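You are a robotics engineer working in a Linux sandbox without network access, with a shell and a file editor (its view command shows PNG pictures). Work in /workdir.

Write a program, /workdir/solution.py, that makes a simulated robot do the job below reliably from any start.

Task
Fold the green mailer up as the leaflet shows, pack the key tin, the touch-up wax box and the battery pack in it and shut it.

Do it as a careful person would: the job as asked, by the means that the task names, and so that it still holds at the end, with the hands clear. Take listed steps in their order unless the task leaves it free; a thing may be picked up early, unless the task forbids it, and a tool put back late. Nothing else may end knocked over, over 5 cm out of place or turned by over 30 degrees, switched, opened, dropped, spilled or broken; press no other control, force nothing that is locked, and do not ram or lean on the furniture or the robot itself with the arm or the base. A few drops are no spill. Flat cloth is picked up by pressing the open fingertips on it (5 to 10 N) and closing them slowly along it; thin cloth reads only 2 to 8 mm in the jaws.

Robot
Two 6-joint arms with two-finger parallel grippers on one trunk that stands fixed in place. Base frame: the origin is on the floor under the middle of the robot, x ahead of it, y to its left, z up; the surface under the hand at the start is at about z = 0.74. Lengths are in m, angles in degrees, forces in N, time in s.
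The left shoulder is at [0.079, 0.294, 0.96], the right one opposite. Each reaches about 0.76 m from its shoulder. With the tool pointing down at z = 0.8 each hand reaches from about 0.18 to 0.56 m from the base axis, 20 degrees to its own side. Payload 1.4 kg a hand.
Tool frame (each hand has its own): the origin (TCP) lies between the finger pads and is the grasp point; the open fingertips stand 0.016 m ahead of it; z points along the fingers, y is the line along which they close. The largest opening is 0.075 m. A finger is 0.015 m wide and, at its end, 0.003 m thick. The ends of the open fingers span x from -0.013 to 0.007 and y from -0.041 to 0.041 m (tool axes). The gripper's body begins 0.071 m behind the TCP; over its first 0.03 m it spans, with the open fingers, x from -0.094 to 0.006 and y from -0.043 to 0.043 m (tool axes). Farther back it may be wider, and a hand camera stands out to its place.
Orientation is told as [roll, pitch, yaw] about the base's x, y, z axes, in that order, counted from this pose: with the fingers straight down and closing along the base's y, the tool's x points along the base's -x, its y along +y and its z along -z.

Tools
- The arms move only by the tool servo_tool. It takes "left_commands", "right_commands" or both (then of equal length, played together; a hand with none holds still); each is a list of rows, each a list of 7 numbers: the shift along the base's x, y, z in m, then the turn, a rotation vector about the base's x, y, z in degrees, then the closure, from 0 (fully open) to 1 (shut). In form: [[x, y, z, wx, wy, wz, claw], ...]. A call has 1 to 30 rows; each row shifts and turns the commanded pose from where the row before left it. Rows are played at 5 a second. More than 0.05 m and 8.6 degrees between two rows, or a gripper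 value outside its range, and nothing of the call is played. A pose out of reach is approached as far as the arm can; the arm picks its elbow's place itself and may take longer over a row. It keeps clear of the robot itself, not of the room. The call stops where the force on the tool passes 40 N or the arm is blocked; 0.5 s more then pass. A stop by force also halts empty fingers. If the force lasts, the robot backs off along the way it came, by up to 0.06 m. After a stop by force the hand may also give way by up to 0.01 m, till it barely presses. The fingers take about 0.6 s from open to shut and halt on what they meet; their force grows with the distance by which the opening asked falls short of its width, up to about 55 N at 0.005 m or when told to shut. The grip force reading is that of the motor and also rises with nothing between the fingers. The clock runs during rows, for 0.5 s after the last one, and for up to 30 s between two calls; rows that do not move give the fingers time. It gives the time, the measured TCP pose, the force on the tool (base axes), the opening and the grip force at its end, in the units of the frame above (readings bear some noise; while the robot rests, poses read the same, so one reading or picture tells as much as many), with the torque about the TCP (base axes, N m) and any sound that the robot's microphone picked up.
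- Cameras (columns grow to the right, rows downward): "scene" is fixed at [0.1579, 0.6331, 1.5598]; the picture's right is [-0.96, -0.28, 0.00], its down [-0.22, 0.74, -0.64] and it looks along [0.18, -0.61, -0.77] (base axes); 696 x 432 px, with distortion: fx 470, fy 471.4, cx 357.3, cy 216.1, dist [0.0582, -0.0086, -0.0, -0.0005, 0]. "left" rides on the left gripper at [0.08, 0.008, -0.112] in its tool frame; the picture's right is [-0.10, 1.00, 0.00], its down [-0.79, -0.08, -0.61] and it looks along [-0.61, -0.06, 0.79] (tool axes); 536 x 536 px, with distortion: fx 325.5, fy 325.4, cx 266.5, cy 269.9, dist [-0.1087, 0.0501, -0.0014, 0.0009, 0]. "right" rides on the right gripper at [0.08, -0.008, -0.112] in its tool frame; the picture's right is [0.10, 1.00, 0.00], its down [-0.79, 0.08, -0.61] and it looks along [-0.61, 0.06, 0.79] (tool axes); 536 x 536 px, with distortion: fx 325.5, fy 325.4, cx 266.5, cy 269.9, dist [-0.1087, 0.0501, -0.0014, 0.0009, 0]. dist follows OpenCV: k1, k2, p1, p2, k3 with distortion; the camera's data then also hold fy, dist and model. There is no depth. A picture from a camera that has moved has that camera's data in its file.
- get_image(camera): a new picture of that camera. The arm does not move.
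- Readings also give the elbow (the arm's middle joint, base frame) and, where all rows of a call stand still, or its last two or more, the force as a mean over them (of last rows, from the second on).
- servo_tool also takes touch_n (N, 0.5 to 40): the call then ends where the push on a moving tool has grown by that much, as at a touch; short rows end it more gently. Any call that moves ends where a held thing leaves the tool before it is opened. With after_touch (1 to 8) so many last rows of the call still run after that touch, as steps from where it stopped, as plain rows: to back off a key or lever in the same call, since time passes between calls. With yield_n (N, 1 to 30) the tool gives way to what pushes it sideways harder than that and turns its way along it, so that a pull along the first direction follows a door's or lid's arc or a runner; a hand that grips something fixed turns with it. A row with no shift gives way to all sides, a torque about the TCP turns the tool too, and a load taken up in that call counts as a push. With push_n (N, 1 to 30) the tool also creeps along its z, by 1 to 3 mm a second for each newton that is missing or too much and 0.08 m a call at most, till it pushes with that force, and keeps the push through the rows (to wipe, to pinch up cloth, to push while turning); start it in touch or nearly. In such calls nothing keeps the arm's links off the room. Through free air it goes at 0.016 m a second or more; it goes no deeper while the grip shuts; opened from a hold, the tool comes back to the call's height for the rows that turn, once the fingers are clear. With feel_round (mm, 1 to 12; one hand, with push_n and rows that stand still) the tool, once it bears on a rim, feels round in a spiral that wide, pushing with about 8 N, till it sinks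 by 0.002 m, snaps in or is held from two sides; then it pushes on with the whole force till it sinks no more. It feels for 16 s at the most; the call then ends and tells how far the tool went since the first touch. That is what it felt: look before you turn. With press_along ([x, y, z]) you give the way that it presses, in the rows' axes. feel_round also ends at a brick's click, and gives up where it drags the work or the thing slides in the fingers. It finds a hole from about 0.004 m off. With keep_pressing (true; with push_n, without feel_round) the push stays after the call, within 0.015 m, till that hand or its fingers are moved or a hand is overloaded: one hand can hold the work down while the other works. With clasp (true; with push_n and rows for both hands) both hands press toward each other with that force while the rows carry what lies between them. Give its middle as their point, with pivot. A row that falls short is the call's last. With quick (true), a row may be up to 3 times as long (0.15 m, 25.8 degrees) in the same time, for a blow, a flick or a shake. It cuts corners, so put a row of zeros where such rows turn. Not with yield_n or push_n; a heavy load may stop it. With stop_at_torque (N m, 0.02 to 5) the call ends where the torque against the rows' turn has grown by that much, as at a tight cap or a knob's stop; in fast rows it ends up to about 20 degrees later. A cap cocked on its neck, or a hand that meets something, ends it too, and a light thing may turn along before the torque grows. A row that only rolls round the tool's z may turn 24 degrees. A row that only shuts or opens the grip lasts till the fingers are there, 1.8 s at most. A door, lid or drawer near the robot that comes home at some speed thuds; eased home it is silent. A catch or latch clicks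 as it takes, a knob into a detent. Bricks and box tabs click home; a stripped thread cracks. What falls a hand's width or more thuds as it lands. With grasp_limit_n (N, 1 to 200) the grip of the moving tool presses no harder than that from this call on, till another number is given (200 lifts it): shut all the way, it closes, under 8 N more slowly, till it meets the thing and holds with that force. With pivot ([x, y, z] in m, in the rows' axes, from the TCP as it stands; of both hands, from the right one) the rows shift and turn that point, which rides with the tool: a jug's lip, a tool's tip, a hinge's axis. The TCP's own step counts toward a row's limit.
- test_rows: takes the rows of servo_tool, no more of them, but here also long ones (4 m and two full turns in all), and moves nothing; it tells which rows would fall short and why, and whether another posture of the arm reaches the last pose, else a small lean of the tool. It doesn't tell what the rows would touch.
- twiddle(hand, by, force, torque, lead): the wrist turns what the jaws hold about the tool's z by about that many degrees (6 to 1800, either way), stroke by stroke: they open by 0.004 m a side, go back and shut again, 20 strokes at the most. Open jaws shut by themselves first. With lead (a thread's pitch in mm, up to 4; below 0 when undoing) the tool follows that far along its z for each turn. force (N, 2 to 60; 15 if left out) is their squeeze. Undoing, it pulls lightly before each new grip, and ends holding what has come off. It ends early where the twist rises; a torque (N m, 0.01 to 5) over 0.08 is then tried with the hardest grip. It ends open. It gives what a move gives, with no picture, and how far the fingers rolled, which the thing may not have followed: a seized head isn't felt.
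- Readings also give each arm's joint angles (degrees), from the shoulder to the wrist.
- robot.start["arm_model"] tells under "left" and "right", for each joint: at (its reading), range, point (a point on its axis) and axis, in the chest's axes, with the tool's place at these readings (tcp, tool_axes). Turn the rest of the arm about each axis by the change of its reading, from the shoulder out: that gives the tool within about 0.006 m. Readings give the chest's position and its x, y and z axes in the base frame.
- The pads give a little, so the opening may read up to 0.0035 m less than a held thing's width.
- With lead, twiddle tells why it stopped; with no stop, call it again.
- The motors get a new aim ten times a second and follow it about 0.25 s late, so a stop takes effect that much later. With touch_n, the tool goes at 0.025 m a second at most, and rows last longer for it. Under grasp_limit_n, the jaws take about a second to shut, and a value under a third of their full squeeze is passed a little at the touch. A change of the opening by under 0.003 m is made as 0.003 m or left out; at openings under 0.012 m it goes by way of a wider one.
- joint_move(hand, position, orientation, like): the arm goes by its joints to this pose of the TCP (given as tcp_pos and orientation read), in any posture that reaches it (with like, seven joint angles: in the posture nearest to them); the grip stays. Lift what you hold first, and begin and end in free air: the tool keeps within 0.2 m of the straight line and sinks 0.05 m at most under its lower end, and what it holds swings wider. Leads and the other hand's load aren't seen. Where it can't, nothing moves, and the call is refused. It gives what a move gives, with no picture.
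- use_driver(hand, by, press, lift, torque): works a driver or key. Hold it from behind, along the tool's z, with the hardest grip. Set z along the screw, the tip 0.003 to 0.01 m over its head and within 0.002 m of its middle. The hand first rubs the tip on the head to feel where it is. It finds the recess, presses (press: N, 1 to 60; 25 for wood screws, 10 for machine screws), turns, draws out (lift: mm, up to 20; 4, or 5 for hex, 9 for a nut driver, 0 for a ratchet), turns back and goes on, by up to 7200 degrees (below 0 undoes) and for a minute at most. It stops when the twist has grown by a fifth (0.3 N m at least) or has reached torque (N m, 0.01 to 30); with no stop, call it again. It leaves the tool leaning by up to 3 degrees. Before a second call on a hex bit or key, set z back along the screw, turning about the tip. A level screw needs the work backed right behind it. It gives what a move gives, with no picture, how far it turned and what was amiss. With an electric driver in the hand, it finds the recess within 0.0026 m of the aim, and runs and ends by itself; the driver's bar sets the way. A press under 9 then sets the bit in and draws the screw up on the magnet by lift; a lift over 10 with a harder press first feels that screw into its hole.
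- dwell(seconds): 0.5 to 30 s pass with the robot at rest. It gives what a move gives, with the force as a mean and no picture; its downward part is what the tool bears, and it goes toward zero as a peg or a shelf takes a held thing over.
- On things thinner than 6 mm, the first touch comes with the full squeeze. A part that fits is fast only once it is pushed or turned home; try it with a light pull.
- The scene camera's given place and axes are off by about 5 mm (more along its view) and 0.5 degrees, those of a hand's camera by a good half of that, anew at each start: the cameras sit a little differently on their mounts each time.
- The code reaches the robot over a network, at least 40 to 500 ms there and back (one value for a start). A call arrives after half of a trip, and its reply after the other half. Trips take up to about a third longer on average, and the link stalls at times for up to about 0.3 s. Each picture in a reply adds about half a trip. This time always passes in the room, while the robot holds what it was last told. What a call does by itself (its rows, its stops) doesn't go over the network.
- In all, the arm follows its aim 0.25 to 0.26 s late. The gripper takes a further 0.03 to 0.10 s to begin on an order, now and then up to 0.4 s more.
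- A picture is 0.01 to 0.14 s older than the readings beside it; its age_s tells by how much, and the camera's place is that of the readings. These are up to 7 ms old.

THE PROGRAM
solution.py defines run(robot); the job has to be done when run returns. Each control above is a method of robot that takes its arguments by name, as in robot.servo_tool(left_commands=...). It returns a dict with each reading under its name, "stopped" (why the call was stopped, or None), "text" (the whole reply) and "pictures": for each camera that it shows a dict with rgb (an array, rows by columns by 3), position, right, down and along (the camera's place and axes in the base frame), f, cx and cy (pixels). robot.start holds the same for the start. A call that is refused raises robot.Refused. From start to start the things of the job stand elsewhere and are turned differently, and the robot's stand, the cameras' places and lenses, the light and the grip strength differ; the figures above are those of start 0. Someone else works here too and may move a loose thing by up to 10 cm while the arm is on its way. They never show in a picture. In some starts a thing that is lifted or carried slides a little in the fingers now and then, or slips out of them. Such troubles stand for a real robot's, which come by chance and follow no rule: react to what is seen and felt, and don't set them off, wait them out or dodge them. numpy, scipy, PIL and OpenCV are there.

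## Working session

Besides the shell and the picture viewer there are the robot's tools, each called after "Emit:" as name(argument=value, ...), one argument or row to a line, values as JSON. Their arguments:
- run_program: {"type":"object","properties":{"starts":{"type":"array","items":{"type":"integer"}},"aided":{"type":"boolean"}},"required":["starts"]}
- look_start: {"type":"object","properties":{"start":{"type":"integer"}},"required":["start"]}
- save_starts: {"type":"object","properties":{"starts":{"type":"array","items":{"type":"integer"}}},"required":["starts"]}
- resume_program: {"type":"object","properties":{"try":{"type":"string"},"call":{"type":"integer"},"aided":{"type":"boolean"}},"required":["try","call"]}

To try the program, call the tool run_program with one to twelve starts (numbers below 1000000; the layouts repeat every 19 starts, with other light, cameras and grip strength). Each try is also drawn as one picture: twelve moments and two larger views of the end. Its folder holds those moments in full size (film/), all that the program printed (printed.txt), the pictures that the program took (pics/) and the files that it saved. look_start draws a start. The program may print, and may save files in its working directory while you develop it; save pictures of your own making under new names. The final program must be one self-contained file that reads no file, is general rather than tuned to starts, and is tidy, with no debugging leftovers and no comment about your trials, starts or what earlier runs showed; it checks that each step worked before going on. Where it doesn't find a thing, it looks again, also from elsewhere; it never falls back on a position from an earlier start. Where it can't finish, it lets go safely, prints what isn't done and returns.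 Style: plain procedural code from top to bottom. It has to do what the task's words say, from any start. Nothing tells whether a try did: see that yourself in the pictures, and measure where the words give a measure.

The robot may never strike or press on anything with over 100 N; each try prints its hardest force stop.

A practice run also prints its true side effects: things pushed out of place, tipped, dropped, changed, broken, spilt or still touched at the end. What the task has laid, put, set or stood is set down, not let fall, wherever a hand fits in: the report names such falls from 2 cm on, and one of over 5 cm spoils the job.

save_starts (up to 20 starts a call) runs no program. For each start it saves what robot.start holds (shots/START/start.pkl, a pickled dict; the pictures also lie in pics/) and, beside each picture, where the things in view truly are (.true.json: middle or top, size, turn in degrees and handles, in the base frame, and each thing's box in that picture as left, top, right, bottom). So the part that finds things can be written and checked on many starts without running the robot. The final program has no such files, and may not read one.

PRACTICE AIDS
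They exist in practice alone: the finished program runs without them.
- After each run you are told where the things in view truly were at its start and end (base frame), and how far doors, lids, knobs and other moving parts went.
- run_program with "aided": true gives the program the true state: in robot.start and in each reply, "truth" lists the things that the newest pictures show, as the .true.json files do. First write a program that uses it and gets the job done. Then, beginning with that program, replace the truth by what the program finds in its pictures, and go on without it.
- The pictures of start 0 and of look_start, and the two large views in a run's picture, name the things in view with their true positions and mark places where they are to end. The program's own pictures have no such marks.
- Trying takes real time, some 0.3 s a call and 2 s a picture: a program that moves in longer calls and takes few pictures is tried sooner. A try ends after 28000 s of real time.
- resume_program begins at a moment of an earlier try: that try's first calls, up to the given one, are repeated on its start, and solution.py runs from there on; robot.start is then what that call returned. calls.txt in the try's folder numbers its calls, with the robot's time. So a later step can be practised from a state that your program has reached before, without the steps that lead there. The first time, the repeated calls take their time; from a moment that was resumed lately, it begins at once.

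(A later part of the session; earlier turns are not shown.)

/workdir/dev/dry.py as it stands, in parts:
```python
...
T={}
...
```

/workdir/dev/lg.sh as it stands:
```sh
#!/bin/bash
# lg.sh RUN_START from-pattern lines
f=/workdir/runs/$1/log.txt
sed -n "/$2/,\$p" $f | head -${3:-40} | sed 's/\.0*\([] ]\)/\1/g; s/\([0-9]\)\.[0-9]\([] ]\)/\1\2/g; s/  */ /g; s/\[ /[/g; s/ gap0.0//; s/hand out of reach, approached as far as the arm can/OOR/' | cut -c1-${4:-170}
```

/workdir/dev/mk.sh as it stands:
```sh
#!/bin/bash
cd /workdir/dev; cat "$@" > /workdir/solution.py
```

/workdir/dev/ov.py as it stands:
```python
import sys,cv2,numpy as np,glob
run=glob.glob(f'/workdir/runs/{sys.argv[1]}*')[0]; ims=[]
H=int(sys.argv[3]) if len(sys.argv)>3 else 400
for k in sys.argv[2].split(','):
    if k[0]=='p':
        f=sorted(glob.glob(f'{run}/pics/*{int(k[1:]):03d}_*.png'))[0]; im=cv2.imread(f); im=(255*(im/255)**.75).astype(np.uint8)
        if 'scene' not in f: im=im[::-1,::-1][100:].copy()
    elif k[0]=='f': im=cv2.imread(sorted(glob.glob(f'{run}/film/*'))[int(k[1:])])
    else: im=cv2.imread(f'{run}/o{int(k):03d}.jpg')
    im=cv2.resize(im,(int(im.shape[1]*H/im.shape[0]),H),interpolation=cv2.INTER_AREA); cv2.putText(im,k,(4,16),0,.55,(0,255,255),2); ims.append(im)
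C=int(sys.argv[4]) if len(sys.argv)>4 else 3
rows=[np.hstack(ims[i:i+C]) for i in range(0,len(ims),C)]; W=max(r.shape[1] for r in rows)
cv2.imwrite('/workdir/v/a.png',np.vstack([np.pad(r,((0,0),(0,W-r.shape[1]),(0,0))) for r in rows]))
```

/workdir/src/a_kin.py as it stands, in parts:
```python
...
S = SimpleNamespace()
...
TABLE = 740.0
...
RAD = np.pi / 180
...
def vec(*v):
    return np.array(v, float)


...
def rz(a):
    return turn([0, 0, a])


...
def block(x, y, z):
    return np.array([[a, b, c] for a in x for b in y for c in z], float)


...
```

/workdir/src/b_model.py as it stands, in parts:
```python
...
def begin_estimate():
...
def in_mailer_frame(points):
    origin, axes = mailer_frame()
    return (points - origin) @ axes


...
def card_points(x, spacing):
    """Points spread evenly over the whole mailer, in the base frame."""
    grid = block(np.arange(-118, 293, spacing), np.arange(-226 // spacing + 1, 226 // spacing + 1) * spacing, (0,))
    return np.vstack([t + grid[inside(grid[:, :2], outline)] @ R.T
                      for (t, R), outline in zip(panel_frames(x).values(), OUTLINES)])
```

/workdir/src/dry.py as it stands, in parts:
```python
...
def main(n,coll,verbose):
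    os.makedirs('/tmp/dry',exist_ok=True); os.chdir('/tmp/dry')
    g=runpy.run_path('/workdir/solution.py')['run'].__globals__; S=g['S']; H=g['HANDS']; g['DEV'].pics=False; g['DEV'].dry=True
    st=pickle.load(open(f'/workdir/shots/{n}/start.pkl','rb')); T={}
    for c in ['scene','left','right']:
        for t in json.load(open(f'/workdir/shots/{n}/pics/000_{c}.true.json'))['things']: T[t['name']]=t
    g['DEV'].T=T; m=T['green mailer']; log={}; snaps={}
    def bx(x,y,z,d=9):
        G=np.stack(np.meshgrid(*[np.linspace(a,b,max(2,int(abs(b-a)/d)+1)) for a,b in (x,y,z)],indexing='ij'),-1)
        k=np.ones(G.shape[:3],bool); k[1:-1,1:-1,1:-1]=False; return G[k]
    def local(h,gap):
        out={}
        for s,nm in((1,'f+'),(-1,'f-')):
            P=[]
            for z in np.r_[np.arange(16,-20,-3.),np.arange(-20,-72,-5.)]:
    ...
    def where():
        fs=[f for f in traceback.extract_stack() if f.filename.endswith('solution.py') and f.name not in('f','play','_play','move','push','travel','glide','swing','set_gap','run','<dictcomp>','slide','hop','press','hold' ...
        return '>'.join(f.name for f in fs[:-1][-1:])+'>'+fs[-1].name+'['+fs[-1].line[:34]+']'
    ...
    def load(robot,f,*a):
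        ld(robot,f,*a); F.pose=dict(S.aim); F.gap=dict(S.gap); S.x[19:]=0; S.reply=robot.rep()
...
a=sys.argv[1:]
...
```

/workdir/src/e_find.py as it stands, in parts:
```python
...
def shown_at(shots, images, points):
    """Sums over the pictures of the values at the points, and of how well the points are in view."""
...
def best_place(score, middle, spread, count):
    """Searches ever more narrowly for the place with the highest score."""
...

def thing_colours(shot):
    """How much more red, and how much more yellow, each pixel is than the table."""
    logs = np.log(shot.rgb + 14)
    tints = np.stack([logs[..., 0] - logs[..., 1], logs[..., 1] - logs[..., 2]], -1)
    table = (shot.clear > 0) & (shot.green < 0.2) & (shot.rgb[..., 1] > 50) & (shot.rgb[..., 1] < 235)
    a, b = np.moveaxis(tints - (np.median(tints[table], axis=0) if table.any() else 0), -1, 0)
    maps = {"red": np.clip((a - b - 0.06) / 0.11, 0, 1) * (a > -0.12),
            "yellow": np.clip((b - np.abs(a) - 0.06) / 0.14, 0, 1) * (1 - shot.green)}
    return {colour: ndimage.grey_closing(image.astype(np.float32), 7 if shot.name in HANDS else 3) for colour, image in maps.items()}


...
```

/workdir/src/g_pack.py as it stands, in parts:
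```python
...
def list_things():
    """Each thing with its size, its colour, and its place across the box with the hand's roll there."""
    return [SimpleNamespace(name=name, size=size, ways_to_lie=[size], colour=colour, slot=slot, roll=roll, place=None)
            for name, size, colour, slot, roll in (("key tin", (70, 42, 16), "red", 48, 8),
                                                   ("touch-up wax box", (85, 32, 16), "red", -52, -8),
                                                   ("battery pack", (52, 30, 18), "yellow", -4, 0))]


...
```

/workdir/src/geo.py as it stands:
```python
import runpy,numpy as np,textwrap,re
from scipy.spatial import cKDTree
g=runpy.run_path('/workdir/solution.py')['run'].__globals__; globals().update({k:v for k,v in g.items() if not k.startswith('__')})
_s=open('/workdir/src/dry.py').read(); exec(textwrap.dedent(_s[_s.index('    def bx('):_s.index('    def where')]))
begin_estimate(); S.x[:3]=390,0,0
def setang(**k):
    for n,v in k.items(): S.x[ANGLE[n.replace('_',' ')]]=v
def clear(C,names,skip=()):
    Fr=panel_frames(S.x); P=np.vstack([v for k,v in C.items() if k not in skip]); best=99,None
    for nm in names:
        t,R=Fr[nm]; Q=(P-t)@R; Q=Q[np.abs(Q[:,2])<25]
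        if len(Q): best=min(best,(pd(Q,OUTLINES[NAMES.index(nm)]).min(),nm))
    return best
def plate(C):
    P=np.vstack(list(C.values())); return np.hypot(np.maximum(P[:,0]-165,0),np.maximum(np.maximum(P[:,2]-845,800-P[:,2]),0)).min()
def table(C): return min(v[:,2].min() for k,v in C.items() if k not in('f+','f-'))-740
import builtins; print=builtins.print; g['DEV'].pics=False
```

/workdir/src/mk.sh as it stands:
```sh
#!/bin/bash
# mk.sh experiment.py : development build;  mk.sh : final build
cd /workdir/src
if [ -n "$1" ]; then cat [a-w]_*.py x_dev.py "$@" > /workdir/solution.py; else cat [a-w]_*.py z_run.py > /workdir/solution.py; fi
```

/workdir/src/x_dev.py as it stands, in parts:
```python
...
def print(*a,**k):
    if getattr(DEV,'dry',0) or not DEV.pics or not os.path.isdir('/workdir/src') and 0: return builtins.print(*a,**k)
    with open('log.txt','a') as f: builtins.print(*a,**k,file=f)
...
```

```bash
cd /workdir; python3 dev/ov.py 060_start13 f5,f7,f11 300; dev/lg.sh 060_start1 "DONE making" 200 | grep -v "^ #.* [lr] t\| key \| tou \| bat " | head -70
```

```text
== DONE making room round the mailer t 95 call 66
 l t104 aim[-45 92 -7 ] at[-39 78 3] F[-0 -0 14]
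 r t109 aim[-46 -81 -2] at[-41 -76 2] F[1 -0 12]
 l t111 aim[-50 97 -6 ] at[-40 75 2 ] F[2 -6 5]
 r t111 aim[-48 -77 -1] at[-37 -79 3] F[0 -6 16]
 #19 lr t115 482/533 d[10 20 0] box[396 2 4] T[407 -1 4] 
== DONE squaring the blank up t 114 call 77
 l t124 aim[5 -90 -27] at[13 -113 -0] F[0 0 14]
 r t129 aim[0 -234 -4 ] at[1 -236 -0] F[-4 0 7] gap45.9
 r t130 aim[-0 -204 -1 ] at[0 -225 -0] F[1 -8 4] gap46.4
 r t135 aim[-0 -167 58] at[0 -183 58] F[1 -5 6] gap46.2
 TRUE Rinn=66 Rtop=8 x=407 yaw=4
 #22 lr t142 501/541 d[-2 -1 1] box[396 3 4] T[407 0 4] Rinn=31
== DONE bending the right side's end up t 141 call 93
 r t152 aim[5 93 -25] at[13 116 0 ] F[3 0 12]
 l t158 aim[0 234 -4 ] at[-0 236 0 ] F[-3 1 10] gap45.9
 l t160 aim[0 204 -1 ] at[-1 225 -0] F[-1 8 12] gap46.7
 l t164 aim[-0 167 58] at[-0 187 58] F[2 5 8] gap46.2
 TRUE Linn=62 Ltop=8
 #25 lr t170 521/544 d[-2 0 -1] box[395 3 5] T[407 -1 4] Linn=28
== DONE bending the left side's end up t 170 call 109
 l t185 aim[-9 173 91] at[-13 172 90] F[4 -1 -1] gap3.0
 TRUE Linn=50 Lout=6 Rinn=30 Rtop=1 x=384 y=11 yaw=-2 tilt=22
 r t194 aim[128 -68 140] at[129 -69 137] F[7 -0 -3]
 TRUE back=2 Linn=56 Lout=10 Ltop=11 Rwin=6 x=380 y=22 yaw=-5 tilt=24
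 TRUE Linn=28 Lout=-0 Ltop=2 Rwin=1 x=282 y=9 yaw=9 tilt=0
 l t203 aim[-116 46 -9] at[-97 33 2] F[-3 1 22]
 TRUE back=0
 r t208 aim[-34 -68 235] at[-33 -68 234] F[2 0 -3]
 TRUE 
 TRUE 
 l t218 aim[-57 71 -21] at[-22 50 -0] F[-5 1 25]
 109 r t222 aim[18 -59 117] at[20 -59 116] F[5 -1 -2]
 TRUE 
 l t236 aim[21 194 -4] at[22 192 -0] F[1 -0 6]
 TRUE 
 -176 r t243 aim[-1 -86 -4] at[-5 -83 2] F[3 -3 10]
 TRUE 
 -175 r t245 aim[-5 -93 -11] at[-5 -84 1 ] F[3 -3 14]
 TRUE 
 #27 lr t261 22/415 FAIL d[0 0 0] box[404 26 2] T[283 10 9] front=36 back=80/-0 Lbe=-12/0 Linn=32/28 Rbe=-12/0
 #28 slr t279 21/230 FAIL d[0 0 0] box[319 4 -90] T[283 10 9] front=36 back=80/-0 Lbe=-12/0 Linn=32/28 Rbe=-12/0
Not done: the mailer was not found, and what comes after it.
```

View /workdir/v/a.png

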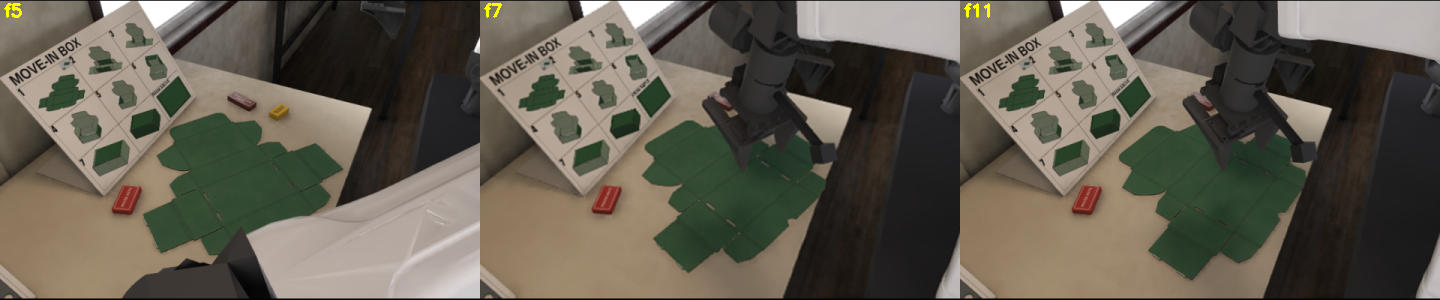

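```bash
cd /workdir; grep -n "get_image" runs/060_start1/calls.txt | awk '$2>165 && $2<205' | tr '\n' ';'; ls runs/060_start1/pics | grep png | awk -F_ '$1>105 && $1<130' | tr '\n' ' '
```

```text
108:108 170.7 s get_image;109:109 171.0 s get_image;115:115 185.0 s get_image;118:118 193.6 s get_image;120:120 197.2 s get_image;123:123 203.0 s get_image;124:124 203.2 s get_image;106_right.png 110_left.png 111_right.png 115_right.png 120_left.png 125_left.png 129_left.png 
```

```bash
cd /workdir; ls runs/060_start1/pics | grep png | tail -22 | tr '\n' ' '; sed -n 108,126p runs/060_start1/calls.txt | tr '\n' ';'; python3 dev/ov.py 060_start1 f7,f8,25 330 2
```

```text
130_right.png 138_left.png 141_scene.png 143_scene.png 146_left.png 147_scene.png 149_scene.png 152_scene.png 156_scene.png 159_left.png 166_left.png 168_scene.png 170_scene.png 177_left.png 178_right.png 180_scene.png 182_left.png 183_right.png 185_left.png 186_right.png 188_left.png 189_right.png 108 170.7 s get_image;109 171.0 s get_image;110 173.7 s servo_tool;111 175.0 s servo_tool;112 176.4 s servo_tool;113 182.1 s servo_tool;114 184.8 s servo_tool;115 185.0 s get_image;116 189.0 s servo_tool;117 193.5 s servo_tool;118 193.6 s get_image;119 197.0 s servo_tool;120 197.2 s get_image;121 200.2 s servo_tool;122 202.8 s servo_tool;123 203.0 s get_image;124 203.2 s get_image;125 207.9 s servo_tool;126 208.1 s get_image;
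```

View /workdir/v/a.png

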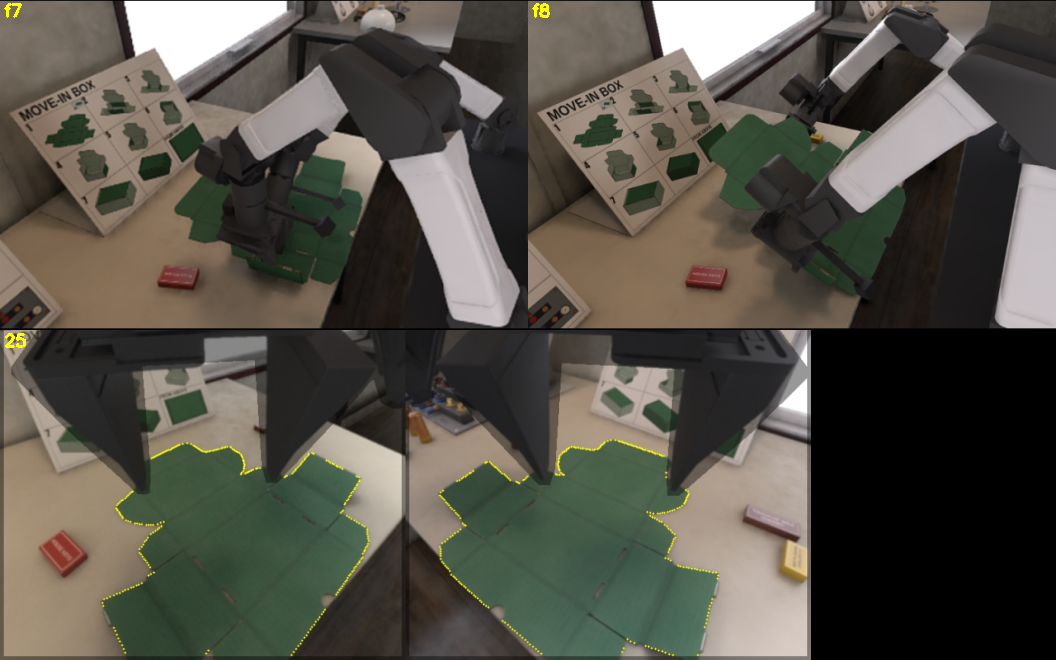

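```bash
cd /workdir/src; python3 - <<'EOF'
s=open('e_find.py').read()
s=s.replace('''def thing_colours(shot):''','''def table_margin(points, corners=None):
    """How far points lie within the table's near and right edges."""
    corners = S.table if corners is None else corners
    dx, dy, yaw = points[..., 0] - corners[..., 0], points[..., 1] - corners[..., 1], corners[..., 2] * RAD
    return np.minimum(dx * np.cos(yaw) + dy * np.sin(yaw), dy * np.cos(yaw) - dx * np.sin(yaw))


def find_table(shots):
    """Finds the table's near right corner and its turn: the top is light, and the floor round it is dark."""
    points = block(np.arange(100, 700, 12.0), np.arange(-600, 400, 12.0), (TABLE,))
    x, y, _ = in_mailer_frame(points).T
    total = cover = 0
    for shot in shots:
        (light, green), seen = shown_at([shot], [np.stack([shot.rgb[..., 0], shot.green], -1)], points)
        bare = (x > 0) & (np.abs(y) < 300) & (seen > 0.9) & (green < 0.1)
        if bare.sum() > 50:
            top = np.clip(6 * (light / np.percentile(light[bare], 70) - 0.5), -1, 1)
            total, cover = total + np.where(green > 0.5, 1, top) * (seen > 0.9), cover + (seen > 0.9)
    votes = total / np.maximum(cover, 1) - 0.1
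    S.table = best_place(lambda corners: np.clip(table_margin(points, corners[:, None]) / 12, -0.5, 0.5) @ votes,
                         vec(200, -380, 0), vec(200, 200, 28), 2500)[0]
    return points, votes


def thing_colours(shot):''')
s=s.replace('''        (light, green), seen = shown_at([shot], [np.stack([shot.rgb[..., 0], shot.green], -1)], points)
''','''        (light, seen), (green, _) = (shown_at([shot], [image], points) for image in (shot.rgb[..., 0], shot.green))
''')
open('e_find.py','w').write(s)
EOF
./mk.sh z_run.py; cat > ../dev/table_test.py <<'EOF'
import sys; sys.path.insert(0,'/workdir/src')
from geo import *
import pickle,json,time
ims=[]
for n in range(19):
    st=pickle.load(open(f'/workdir/shots/{n}/start.pkl','rb')); T={}
    for c in ['scene','left','right']:
        for t in json.load(open(f'/workdir/shots/{n}/pics/000_{c}.true.json'))['things']: T[t['name']]=t
    m=T['green mailer']; begin_estimate(); S.reply=st; S.x[:3]=m['centre'][0]*1000,m['centre'][1]*1000,m['yaw']+90
    shots=[g['_make'](st,c) for c in ('scene','left','right')]
    t=time.time(); P,v=find_table(shots); t=time.time()-t
    e=lambda y: S.table[0]-(y-S.table[1])*np.tan(S.table[2]*RAD); r=lambda x: S.table[1]+(x-S.table[0])*np.tan(S.table[2]*RAD)
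    print(n,S.table.round(),'near',round(e(-75)),round(e(115)),'right',round(r(400)),round(r(550)),'blank margin',round(table_margin(card_points(S.x,6)).min()),'things',[round(table_margin(np.array(T[k]['centre'])*1000)) for k in('touch-up wax box','battery pack')],'rel',((S.x[:2]-S.table[:2])@rz(S.table[2])[:2,:2]).round(),round(t,1))
    im=np.repeat(((v.reshape(50,-1)+1.1)*120).astype(np.uint8)[...,None],3,2); im[np.abs(table_margin(P)).reshape(50,-1)<6,2]=255
    im=cv2.resize(im[::-1,::-1],None,fx=3,fy=3,interpolation=0); cv2.putText(im,str(n),(4,18),0,.6,(0,200,0),2); ims.append(im)
ims.append(ims[0]*0); cv2.imwrite('/workdir/v/a.png',np.vstack([np.hstack(ims[i:i+5]) for i in range(0,20,5)]))
EOF
python3 ../dev/table_test.py
```

```text
0 [ 172. -259.    1.] near 170 169 right -257 -256 blank margin -52 things [95, 42] rel [ 71. 355.] 0.4
1 [ 286. -435.   -0.] near 286 286 right -435 -435 blank margin -8 things [164, 135] rel [133. 356.] 0.1
2 [ 204. -368.    0.] near 202 202 right -367 -366 blank margin -33 things [183, 91] rel [ 88. 393.] 0.1
3 [ 189. -345.    1.] near 184 180 right -340 -337 blank margin 7 things [139, 184] rel [142. 336.] 0.1
4 [ 167. -380.    0.] near 166 166 right -380 -380 blank margin -57 things [141, 272] rel [ 85. 326.] 0.1
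5 [ 190. -369.    0.] near 190 190 right -368 -368 blank margin 6 things [64, 99] rel [148. 308.] 0.2
6 [ 225. -328.   -0.] near 227 229 right -330 -331 blank margin 59 things [146, 82] rel [182. 364.] 0.2
7 [ 179. -450.    0.] near 178 178 right -450 -450 blank margin -23 things [121, 64] rel [106. 375.] 0.2
8 [ 208. -360.    2.] near 199 193 right -354 -349 blank margin 21 things [191, 109] rel [156. 427.] 0.2
9 [ 198. -440.    2.] near 188 183 right -435 -431 blank margin 17 things [118, 103] rel [171. 371.] 0.2
10 [ 167. -365.   -0.] near 167 167 right -365 -365 blank margin -59 things [122, 157] rel [ 81. 334.] 0.2
11 [ 152. -329.   -0.] near 153 154 right -330 -330 blank margin -28 things [191, 195] rel [127. 306.] 0.3
12 [ 238. -395.    0.] near 238 238 right -395 -395 blank margin 48 things [167, 102] rel [191. 377.] 0.1
13 [ 285. -390.   -0.] near 286 286 right -390 -390 blank margin 18 things [155, 159] rel [188. 451.] 0.1
14 [ 238. -256.   -0.] near 238 238 right -257 -257 blank margin 54 things [88, 94] rel [180. 348.] 0.1
15 [ 288. -377.    0.] near 287 287 right -377 -376 blank margin 6 things [135, 49] rel [139. 408.] 0.1
16 [ 190. -439.    0.] near 189 188 right -438 -437 blank margin -36 things [141, 127] rel [108. 377.] 0.1
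17 [ 120. -289.   -6.] near 142 160 right -317 -332 blank margin -29 things [112, 41] rel [121. 343.] 0.1
18 [ 173. -444.    1.] near 164 159 right -439 -435 blank margin 0 things [305, 209] rel [130. 536.] 0.1
```

View /workdir/v/a.png

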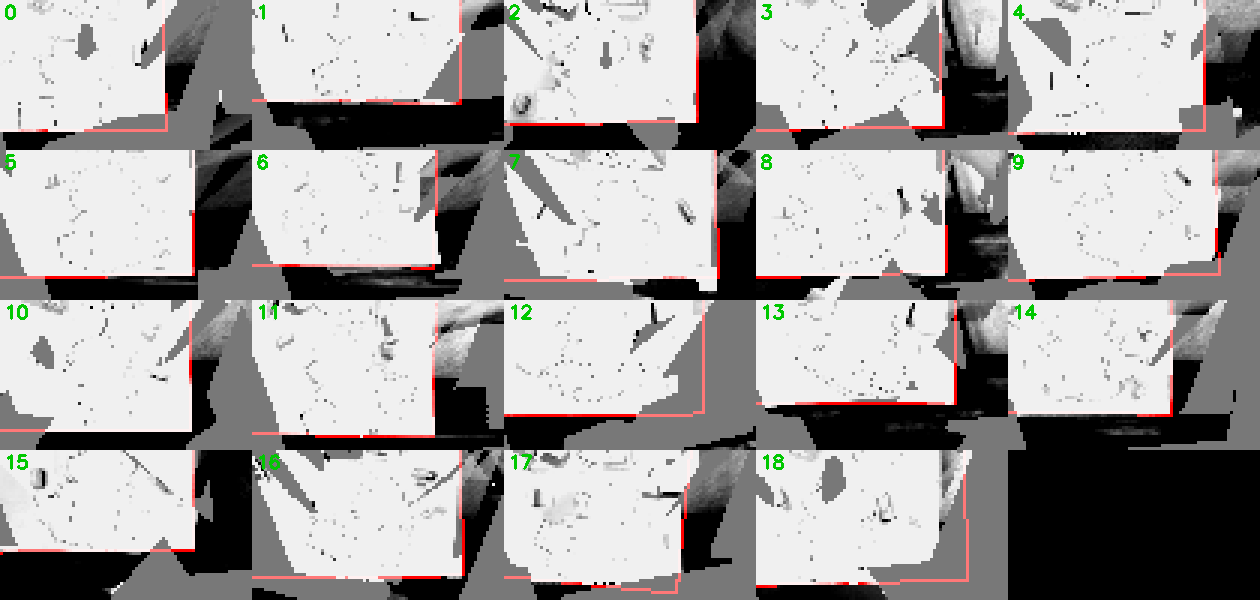

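```bash
cd /workdir/src; wc -l *.py; cat a_kin.py b_model.py
```

```text
  126 a_kin.py
  156 b_model.py
  258 c_vision.py
  201 d_motion.py
  137 dry.py
   24 dry_hooks.py
   22 e9.py
  220 e_find.py
  442 f_fold.py
  188 g_pack.py
   17 geo.py
  128 h_close.py
   21 t1.py
    6 t9.py
   86 x_dev.py
  128 z_run.py
 2160 total
"""Folds the green mailer, packs the three things in it and shuts it.

Lengths are in mm and angles in degrees; metres appear only in the robot's calls.
The mailer's frame has its origin under the middle of its base, x toward the lid, y to the left.
"""
import re
from types import SimpleNamespace

import cv2
import numpy as np
from scipy import ndimage
from scipy.spatial import ConvexHull
from scipy.spatial.transform import Rotation

S = SimpleNamespace()

HANDS = ("left", "right")
SIDE = {"left": 1, "right": -1}
OTHER = {"left": "right", "right": "left"}
TABLE = 740.0
DOWN = np.diag([-1.0, 1.0, -1.0])
UP = np.array([0.0, 0.0, 1.0])
TIP = np.array([0.0, 0.0, 16.0])
OPENING = 75.0
RAD = np.pi / 180


class Trouble(Exception):
    pass


# ---------------------------------------------------------------- rotations and arms

def vec(*v):
    return np.array(v, float)


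def unit(v):
    return np.asarray(v, float) / np.linalg.norm(v)


def turn(w):
    """Matrix of the rotation vector w."""
    return cv2.Rodrigues(np.asarray(w, float) * RAD)[0]


def turn_of(R):
    return Rotation.from_matrix(R).as_rotvec(degrees=True)


def rx(a):
    return turn([a, 0, 0])


def ry(a):
    return turn([0, a, 0])


def rz(a):
    return turn([0, 0, a])


JOINT_RANGE = np.array([[-148, 173], [-88, 118], [2, 175], [-88, 88], [2, 178], [-118, 118]], float)


def arm_chain(h, q):
    """TCP, tool axes, and a point and the direction of each joint's axis at the angles q."""
    s = SIDE[h]
    points = np.array([[60, 300, 919.1], [80, 300, 960], [80, 300, 1224], [20, 300, 1469],
                       [-19.5, 300, 1543], [20, 264.7, 1543]]) * [1, s, 1]
    axes = np.array([[0, 0, -s], [0, 1, 0], [0, 1, 0], [0, 1, 0], [-s, 0, 0], [0, 1, 0]], float)
    R, t = np.eye(3), np.zeros(3)
    for j in range(6):
        points[j], axes[j] = t + R @ points[j], R @ axes[j]
        step = turn(axes[j] * q[j])
        R, t = step @ R, points[j] + step @ (t - points[j])
    return t + R @ [64, 133.7 * s, 1543], R @ [[1, 0, 0], [0, 0, -s], [0, s, 0]], points, axes


def arm_pose(h, q):
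    return arm_chain(h, q)[:2]


def arm_angles(h, p, R):
    """Joint angles for a tool pose, and how far they are inside the arm's range."""
    mirror = np.diag([1.0, SIDE[h], 1.0])
    R = mirror @ R @ mirror
    wrist = mirror @ p - R @ [44, 0, 166.3] - [60, 300, 960]
    q1 = -np.arctan2(wrist[1], wrist[0]) / RAD
    R = rz(q1) @ R
    q5 = np.arccos(np.clip(-R[1, 2], -1, 1)) / RAD
    pitch = np.arctan2(R[0, 2], R[2, 2]) / RAD % 360
    roll = (ry(pitch) @ rx(-q5)).T @ R @ rx(-90)
    x = np.hypot(*wrist[:2]) - 20 - 74 * np.sin(pitch * RAD)
    z = wrist[2] - 74 * np.cos(pitch * RAD)
    upper, fore = 264.0, np.hypot(60, 245)
    bend = np.arccos(np.clip((x * x + z * z - upper ** 2 - fore ** 2) / (2 * upper * fore), -1, 1))
    q2 = (np.arctan2(x, z) - np.arctan2(fore * np.sin(bend), upper + fore * np.cos(bend))) / RAD
    q3 = (bend + np.arctan2(60, 245)) / RAD
    q = vec(q1, q2, q3, pitch - q2 - q3, q5, np.arctan2(roll[0, 2], roll[0, 0]) / RAD)
    spare = min((q - JOINT_RANGE[:, 0]).min(), (JOINT_RANGE[:, 1] - q).min(), upper + fore - np.hypot(x, z) - 4)
    return q, spare


def block(x, y, z):
    return np.array([[a, b, c] for a in x for b in y for c in z], float)


def tube(a, b, radius):
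    along = unit(b - a)
    u = unit(np.cross(along, [0.3, 0.5, 0.8]))
    ring = [np.cos(t) * u + np.sin(t) * np.cross(along, u) for t in np.arange(10) * np.pi / 5]
    return np.vstack([a + (b - a) * k + radius * np.array(ring) for k in np.linspace(0, 1, 6)])


def arm_parts(h, q, gap):
    """Convex point sets that cover the fingers, the gripper and the arm."""
    p, R, points, axes = arm_chain(h, q)
    parts = [np.vstack([block((back, 6), (s * gap / 2, s * (gap / 2 + thick)), (z,))
                        for z, back, thick in ((16, -6, 2), (-40, -50, 21), (-66, -94, 28))]) for s in (1, -1)]
    parts += [block((-94, 6), (-45, 45), (-101, -66)), tube(vec(-44, 0, -100), vec(-44, 0, -200), 33),
              block((-14, 40, 102), (-20, 20), (-136, -108))]
    wrist = p - R @ [44, 0, 166.3]
    return [part @ R.T + p for part in parts] + [
        tube(wrist - 35 * SIDE[h] * axes[4], wrist + 90 * SIDE[h] * axes[4], 34), tube(wrist, points[3], 42),
        tube(points[3], points[2], 50), tube(points[2], points[1], 50)]


# ---------------------------------------------------------------- the mailer

CARD = 2.8
HALF_CARD = CARD / 2


def cut_out():
    """Each panel as its parent, a point and the direction of its hinge, and its outline in the flat blank."""
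    def mirrored(points):
        return [(x, -y) for x, y in points[::-1]]

    def whole(points):
        return points + mirrored(points)

    panels = {
        "base": (None, None, None, whole([(-59, 98.3), (59, 98.3)])),
        "front": ("base", (-59, 0), (0, 1), whole([(-121.8, 10), (-121.8, 95.1), (-59, 95.1)])),
        "back": ("base", (59, 0), (0, -1), whole([(59, 95.1), (119.5, 95.1), (122.1, 88)])),
        "lid": ("back", (122.1, 0), (0, -1), whole([(122.1, 87.2), (236.3, 87.2)])),
        "flap": ("lid", (236.3, 0), (0, -1),
                 whole([(236.3, 82.5), (273, 82.5), (283, 79.5), (290.2, 71.7), (293, 62)]))}
    ear = [(63, 95.1), (63, 147), (66, 150), (104, 150), (117.7, 124), (119.7, 95.1)]
    wing = [(123.5, 87.2), (129, 105), (141, 120), (157, 132.3), (173, 141.1), (210, 141.1), (228.6, 87.2)]
    for h, s in SIDE.items():
        for name, parent, outline in (
                ("front ear", "front", [(-x, y) for x, y in ear[::-1]]),
                ("back ear", "back", ear),
                ("outer", "base", [(-59.5, 98.3), (-59.5, 161.4), (59.5, 161.4), (59.5, 98.3)]),
                ("top", h + " outer", [(-56, 161.4), (-55.6, 168.2), (55.6, 168.2), (56, 161.4)]),
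                ("inner", h + " top", [(-55.6, 168.2), (-52.5, 229.6), (52.5, 229.6), (55.6, 168.2)]),
                ("wing", "lid", wing)):
            panels[h + " " + name] = (parent, (0, s * outline[0][1]), (s, 0), outline if s > 0 else mirrored(outline))
    return panels


PANELS = cut_out()
NAMES = list(PANELS)
OUTLINES = [np.array(PANELS[name][3], float) for name in NAMES]


def lineage(name):
    return [] if name is None else [name] + lineage(PANELS[name][0])


CARRIES = np.array([[a in lineage(b) for b in NAMES] for a in NAMES])


def inside(points, outline, margin=0.0):
    """Which points lie within a convex outline, by at least the margin."""
    sides = np.roll(outline, -1, 0) - outline
    sides = sides / np.linalg.norm(sides, axis=1)[:, None]
    d = points[..., None, :] - outline
    return (d[..., 0] * sides[:, 1] - d[..., 1] * sides[:, 0] >= margin).all(-1)


def outline_marks():
    """Points along all outlines: place, outward direction, panel, and the hinge they lie on (0 on a cut edge)."""
    marks = []
    for i, outline in enumerate(OUTLINES):
        for a, b in zip(outline, np.roll(outline, -1, 0)):
            length = np.linalg.norm(b - a)
            count = int((length - 3) / 4)
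            for k in range(count):
                t = (b - a) / length
                p, out = a + t * (1.5 + (length - 3) * (k + 0.5) / count), vec(-t[1], t[0])
                beyond = [j for j, other in enumerate(OUTLINES) if j != i and inside(p + out, other)]
                notch = p[0] < -120 and abs(p[1]) < 10
                tab = abs(p[1]) > 229 and 18 < abs(p[0]) < 42
                if not (notch or tab):
                    marks.append((*p, *out, i, max(i, beyond[0]) if beyond else 0))
    marks = np.array(marks)
    return marks[:, :2], marks[:, 2:4], marks[:, 4].astype(int), marks[:, 5].astype(int)


MARK_AT, MARK_OUT, MARK_PANEL, MARK_HINGE = outline_marks()

# The estimate holds the mailer's place, its hinge angles and the errors of the arms and the cameras.
PLACE = np.arange(3)
ANGLE = {name: 2 + i for i, name in enumerate(NAMES) if i}
OFFSET = {"left": 19 + np.arange(6), "right": 25 + np.arange(6)}
SAG = {"left": 31 + np.arange(6), "right": 37 + np.arange(6)}
MOUNT = {"left": 43 + np.arange(6), "right": 49 + np.arange(6), "scene": 55 + np.arange(6)}
SAG_SPREAD = vec(0.25, 0.3, 0.35, 0.5, 0.4, 0.5)


def begin_estimate():
    spread = np.full(61, 0.15)
    spread[PLACE] = 20, 20, 5
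    for h in HANDS:
        spread[OFFSET[h]] = 1, 0.8, 1, 2.5, 1.4, 2
        spread[SAG[h]] = SAG_SPREAD
        spread[MOUNT[h]] = 0.25, 0.25, 0.25, 2, 2, 2
    spread[MOUNT["scene"]] = 0.4, 0.4, 0.4, 4, 4, 6
    S.x, S.cov = np.zeros(61), np.diag(spread ** 2)
    S.seen_at = {h: np.zeros(6) for h in HANDS}


def angle(name):
    return S.x[ANGLE[name]]


def expect(name, value, spread):
    i = ANGLE[name]
    S.x[i] = value
    S.cov[i, :] = S.cov[:, i] = 0
    S.cov[i, i] = spread ** 2


def may_have_moved(shift, yaw):
    S.cov[PLACE, PLACE] += vec(shift, shift, yaw) ** 2


def may_have_bent(spread, *names):
    i = [ANGLE[name] for name in names]
    S.cov[i, i] += spread ** 2


def mailer_frame(x=None):
    x = S.x if x is None else x
    return vec(x[0], x[1], TABLE), rz(x[2])


def in_mailer_frame(points):
    origin, axes = mailer_frame()
    return (points - origin) @ axes


def panel_frames(x):
    """Origin and axes of each panel's mid-plane in the base frame, for points given as in the flat blank."""
    origin, R = mailer_frame(x)
    frames = {"base": (origin + [0, 0, HALF_CARD], R)}
    for name in NAMES[1:]:
        parent, point, axis, _ = PANELS[name]
        t, R = frames[parent]
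        fold, point = turn(vec(*axis, 0) * x[ANGLE[name]]), vec(*point, 0)
        frames[name] = t + R @ (point - fold @ point), R @ fold
    return frames


def on_panel(name, point, angles=None):
    """Where a point of a panel is in the mailer's frame, with some of the hinges set to other angles."""
    x = S.x.copy()
    x[PLACE] = 0
    for hinge, value in (angles or {}).items():
        x[ANGLE[hinge]] = value
    t, R = panel_frames(x)[name]
    return t + R @ np.asarray(point, float) - [0, 0, TABLE]


def card_points(x, spacing):
    """Points spread evenly over the whole mailer, in the base frame."""
    grid = block(np.arange(-118, 293, spacing), np.arange(-226 // spacing + 1, 226 // spacing + 1) * spacing, (0,))
    return np.vstack([t + grid[inside(grid[:, :2], outline)] @ R.T
                      for (t, R), outline in zip(panel_frames(x).values(), OUTLINES)])
```

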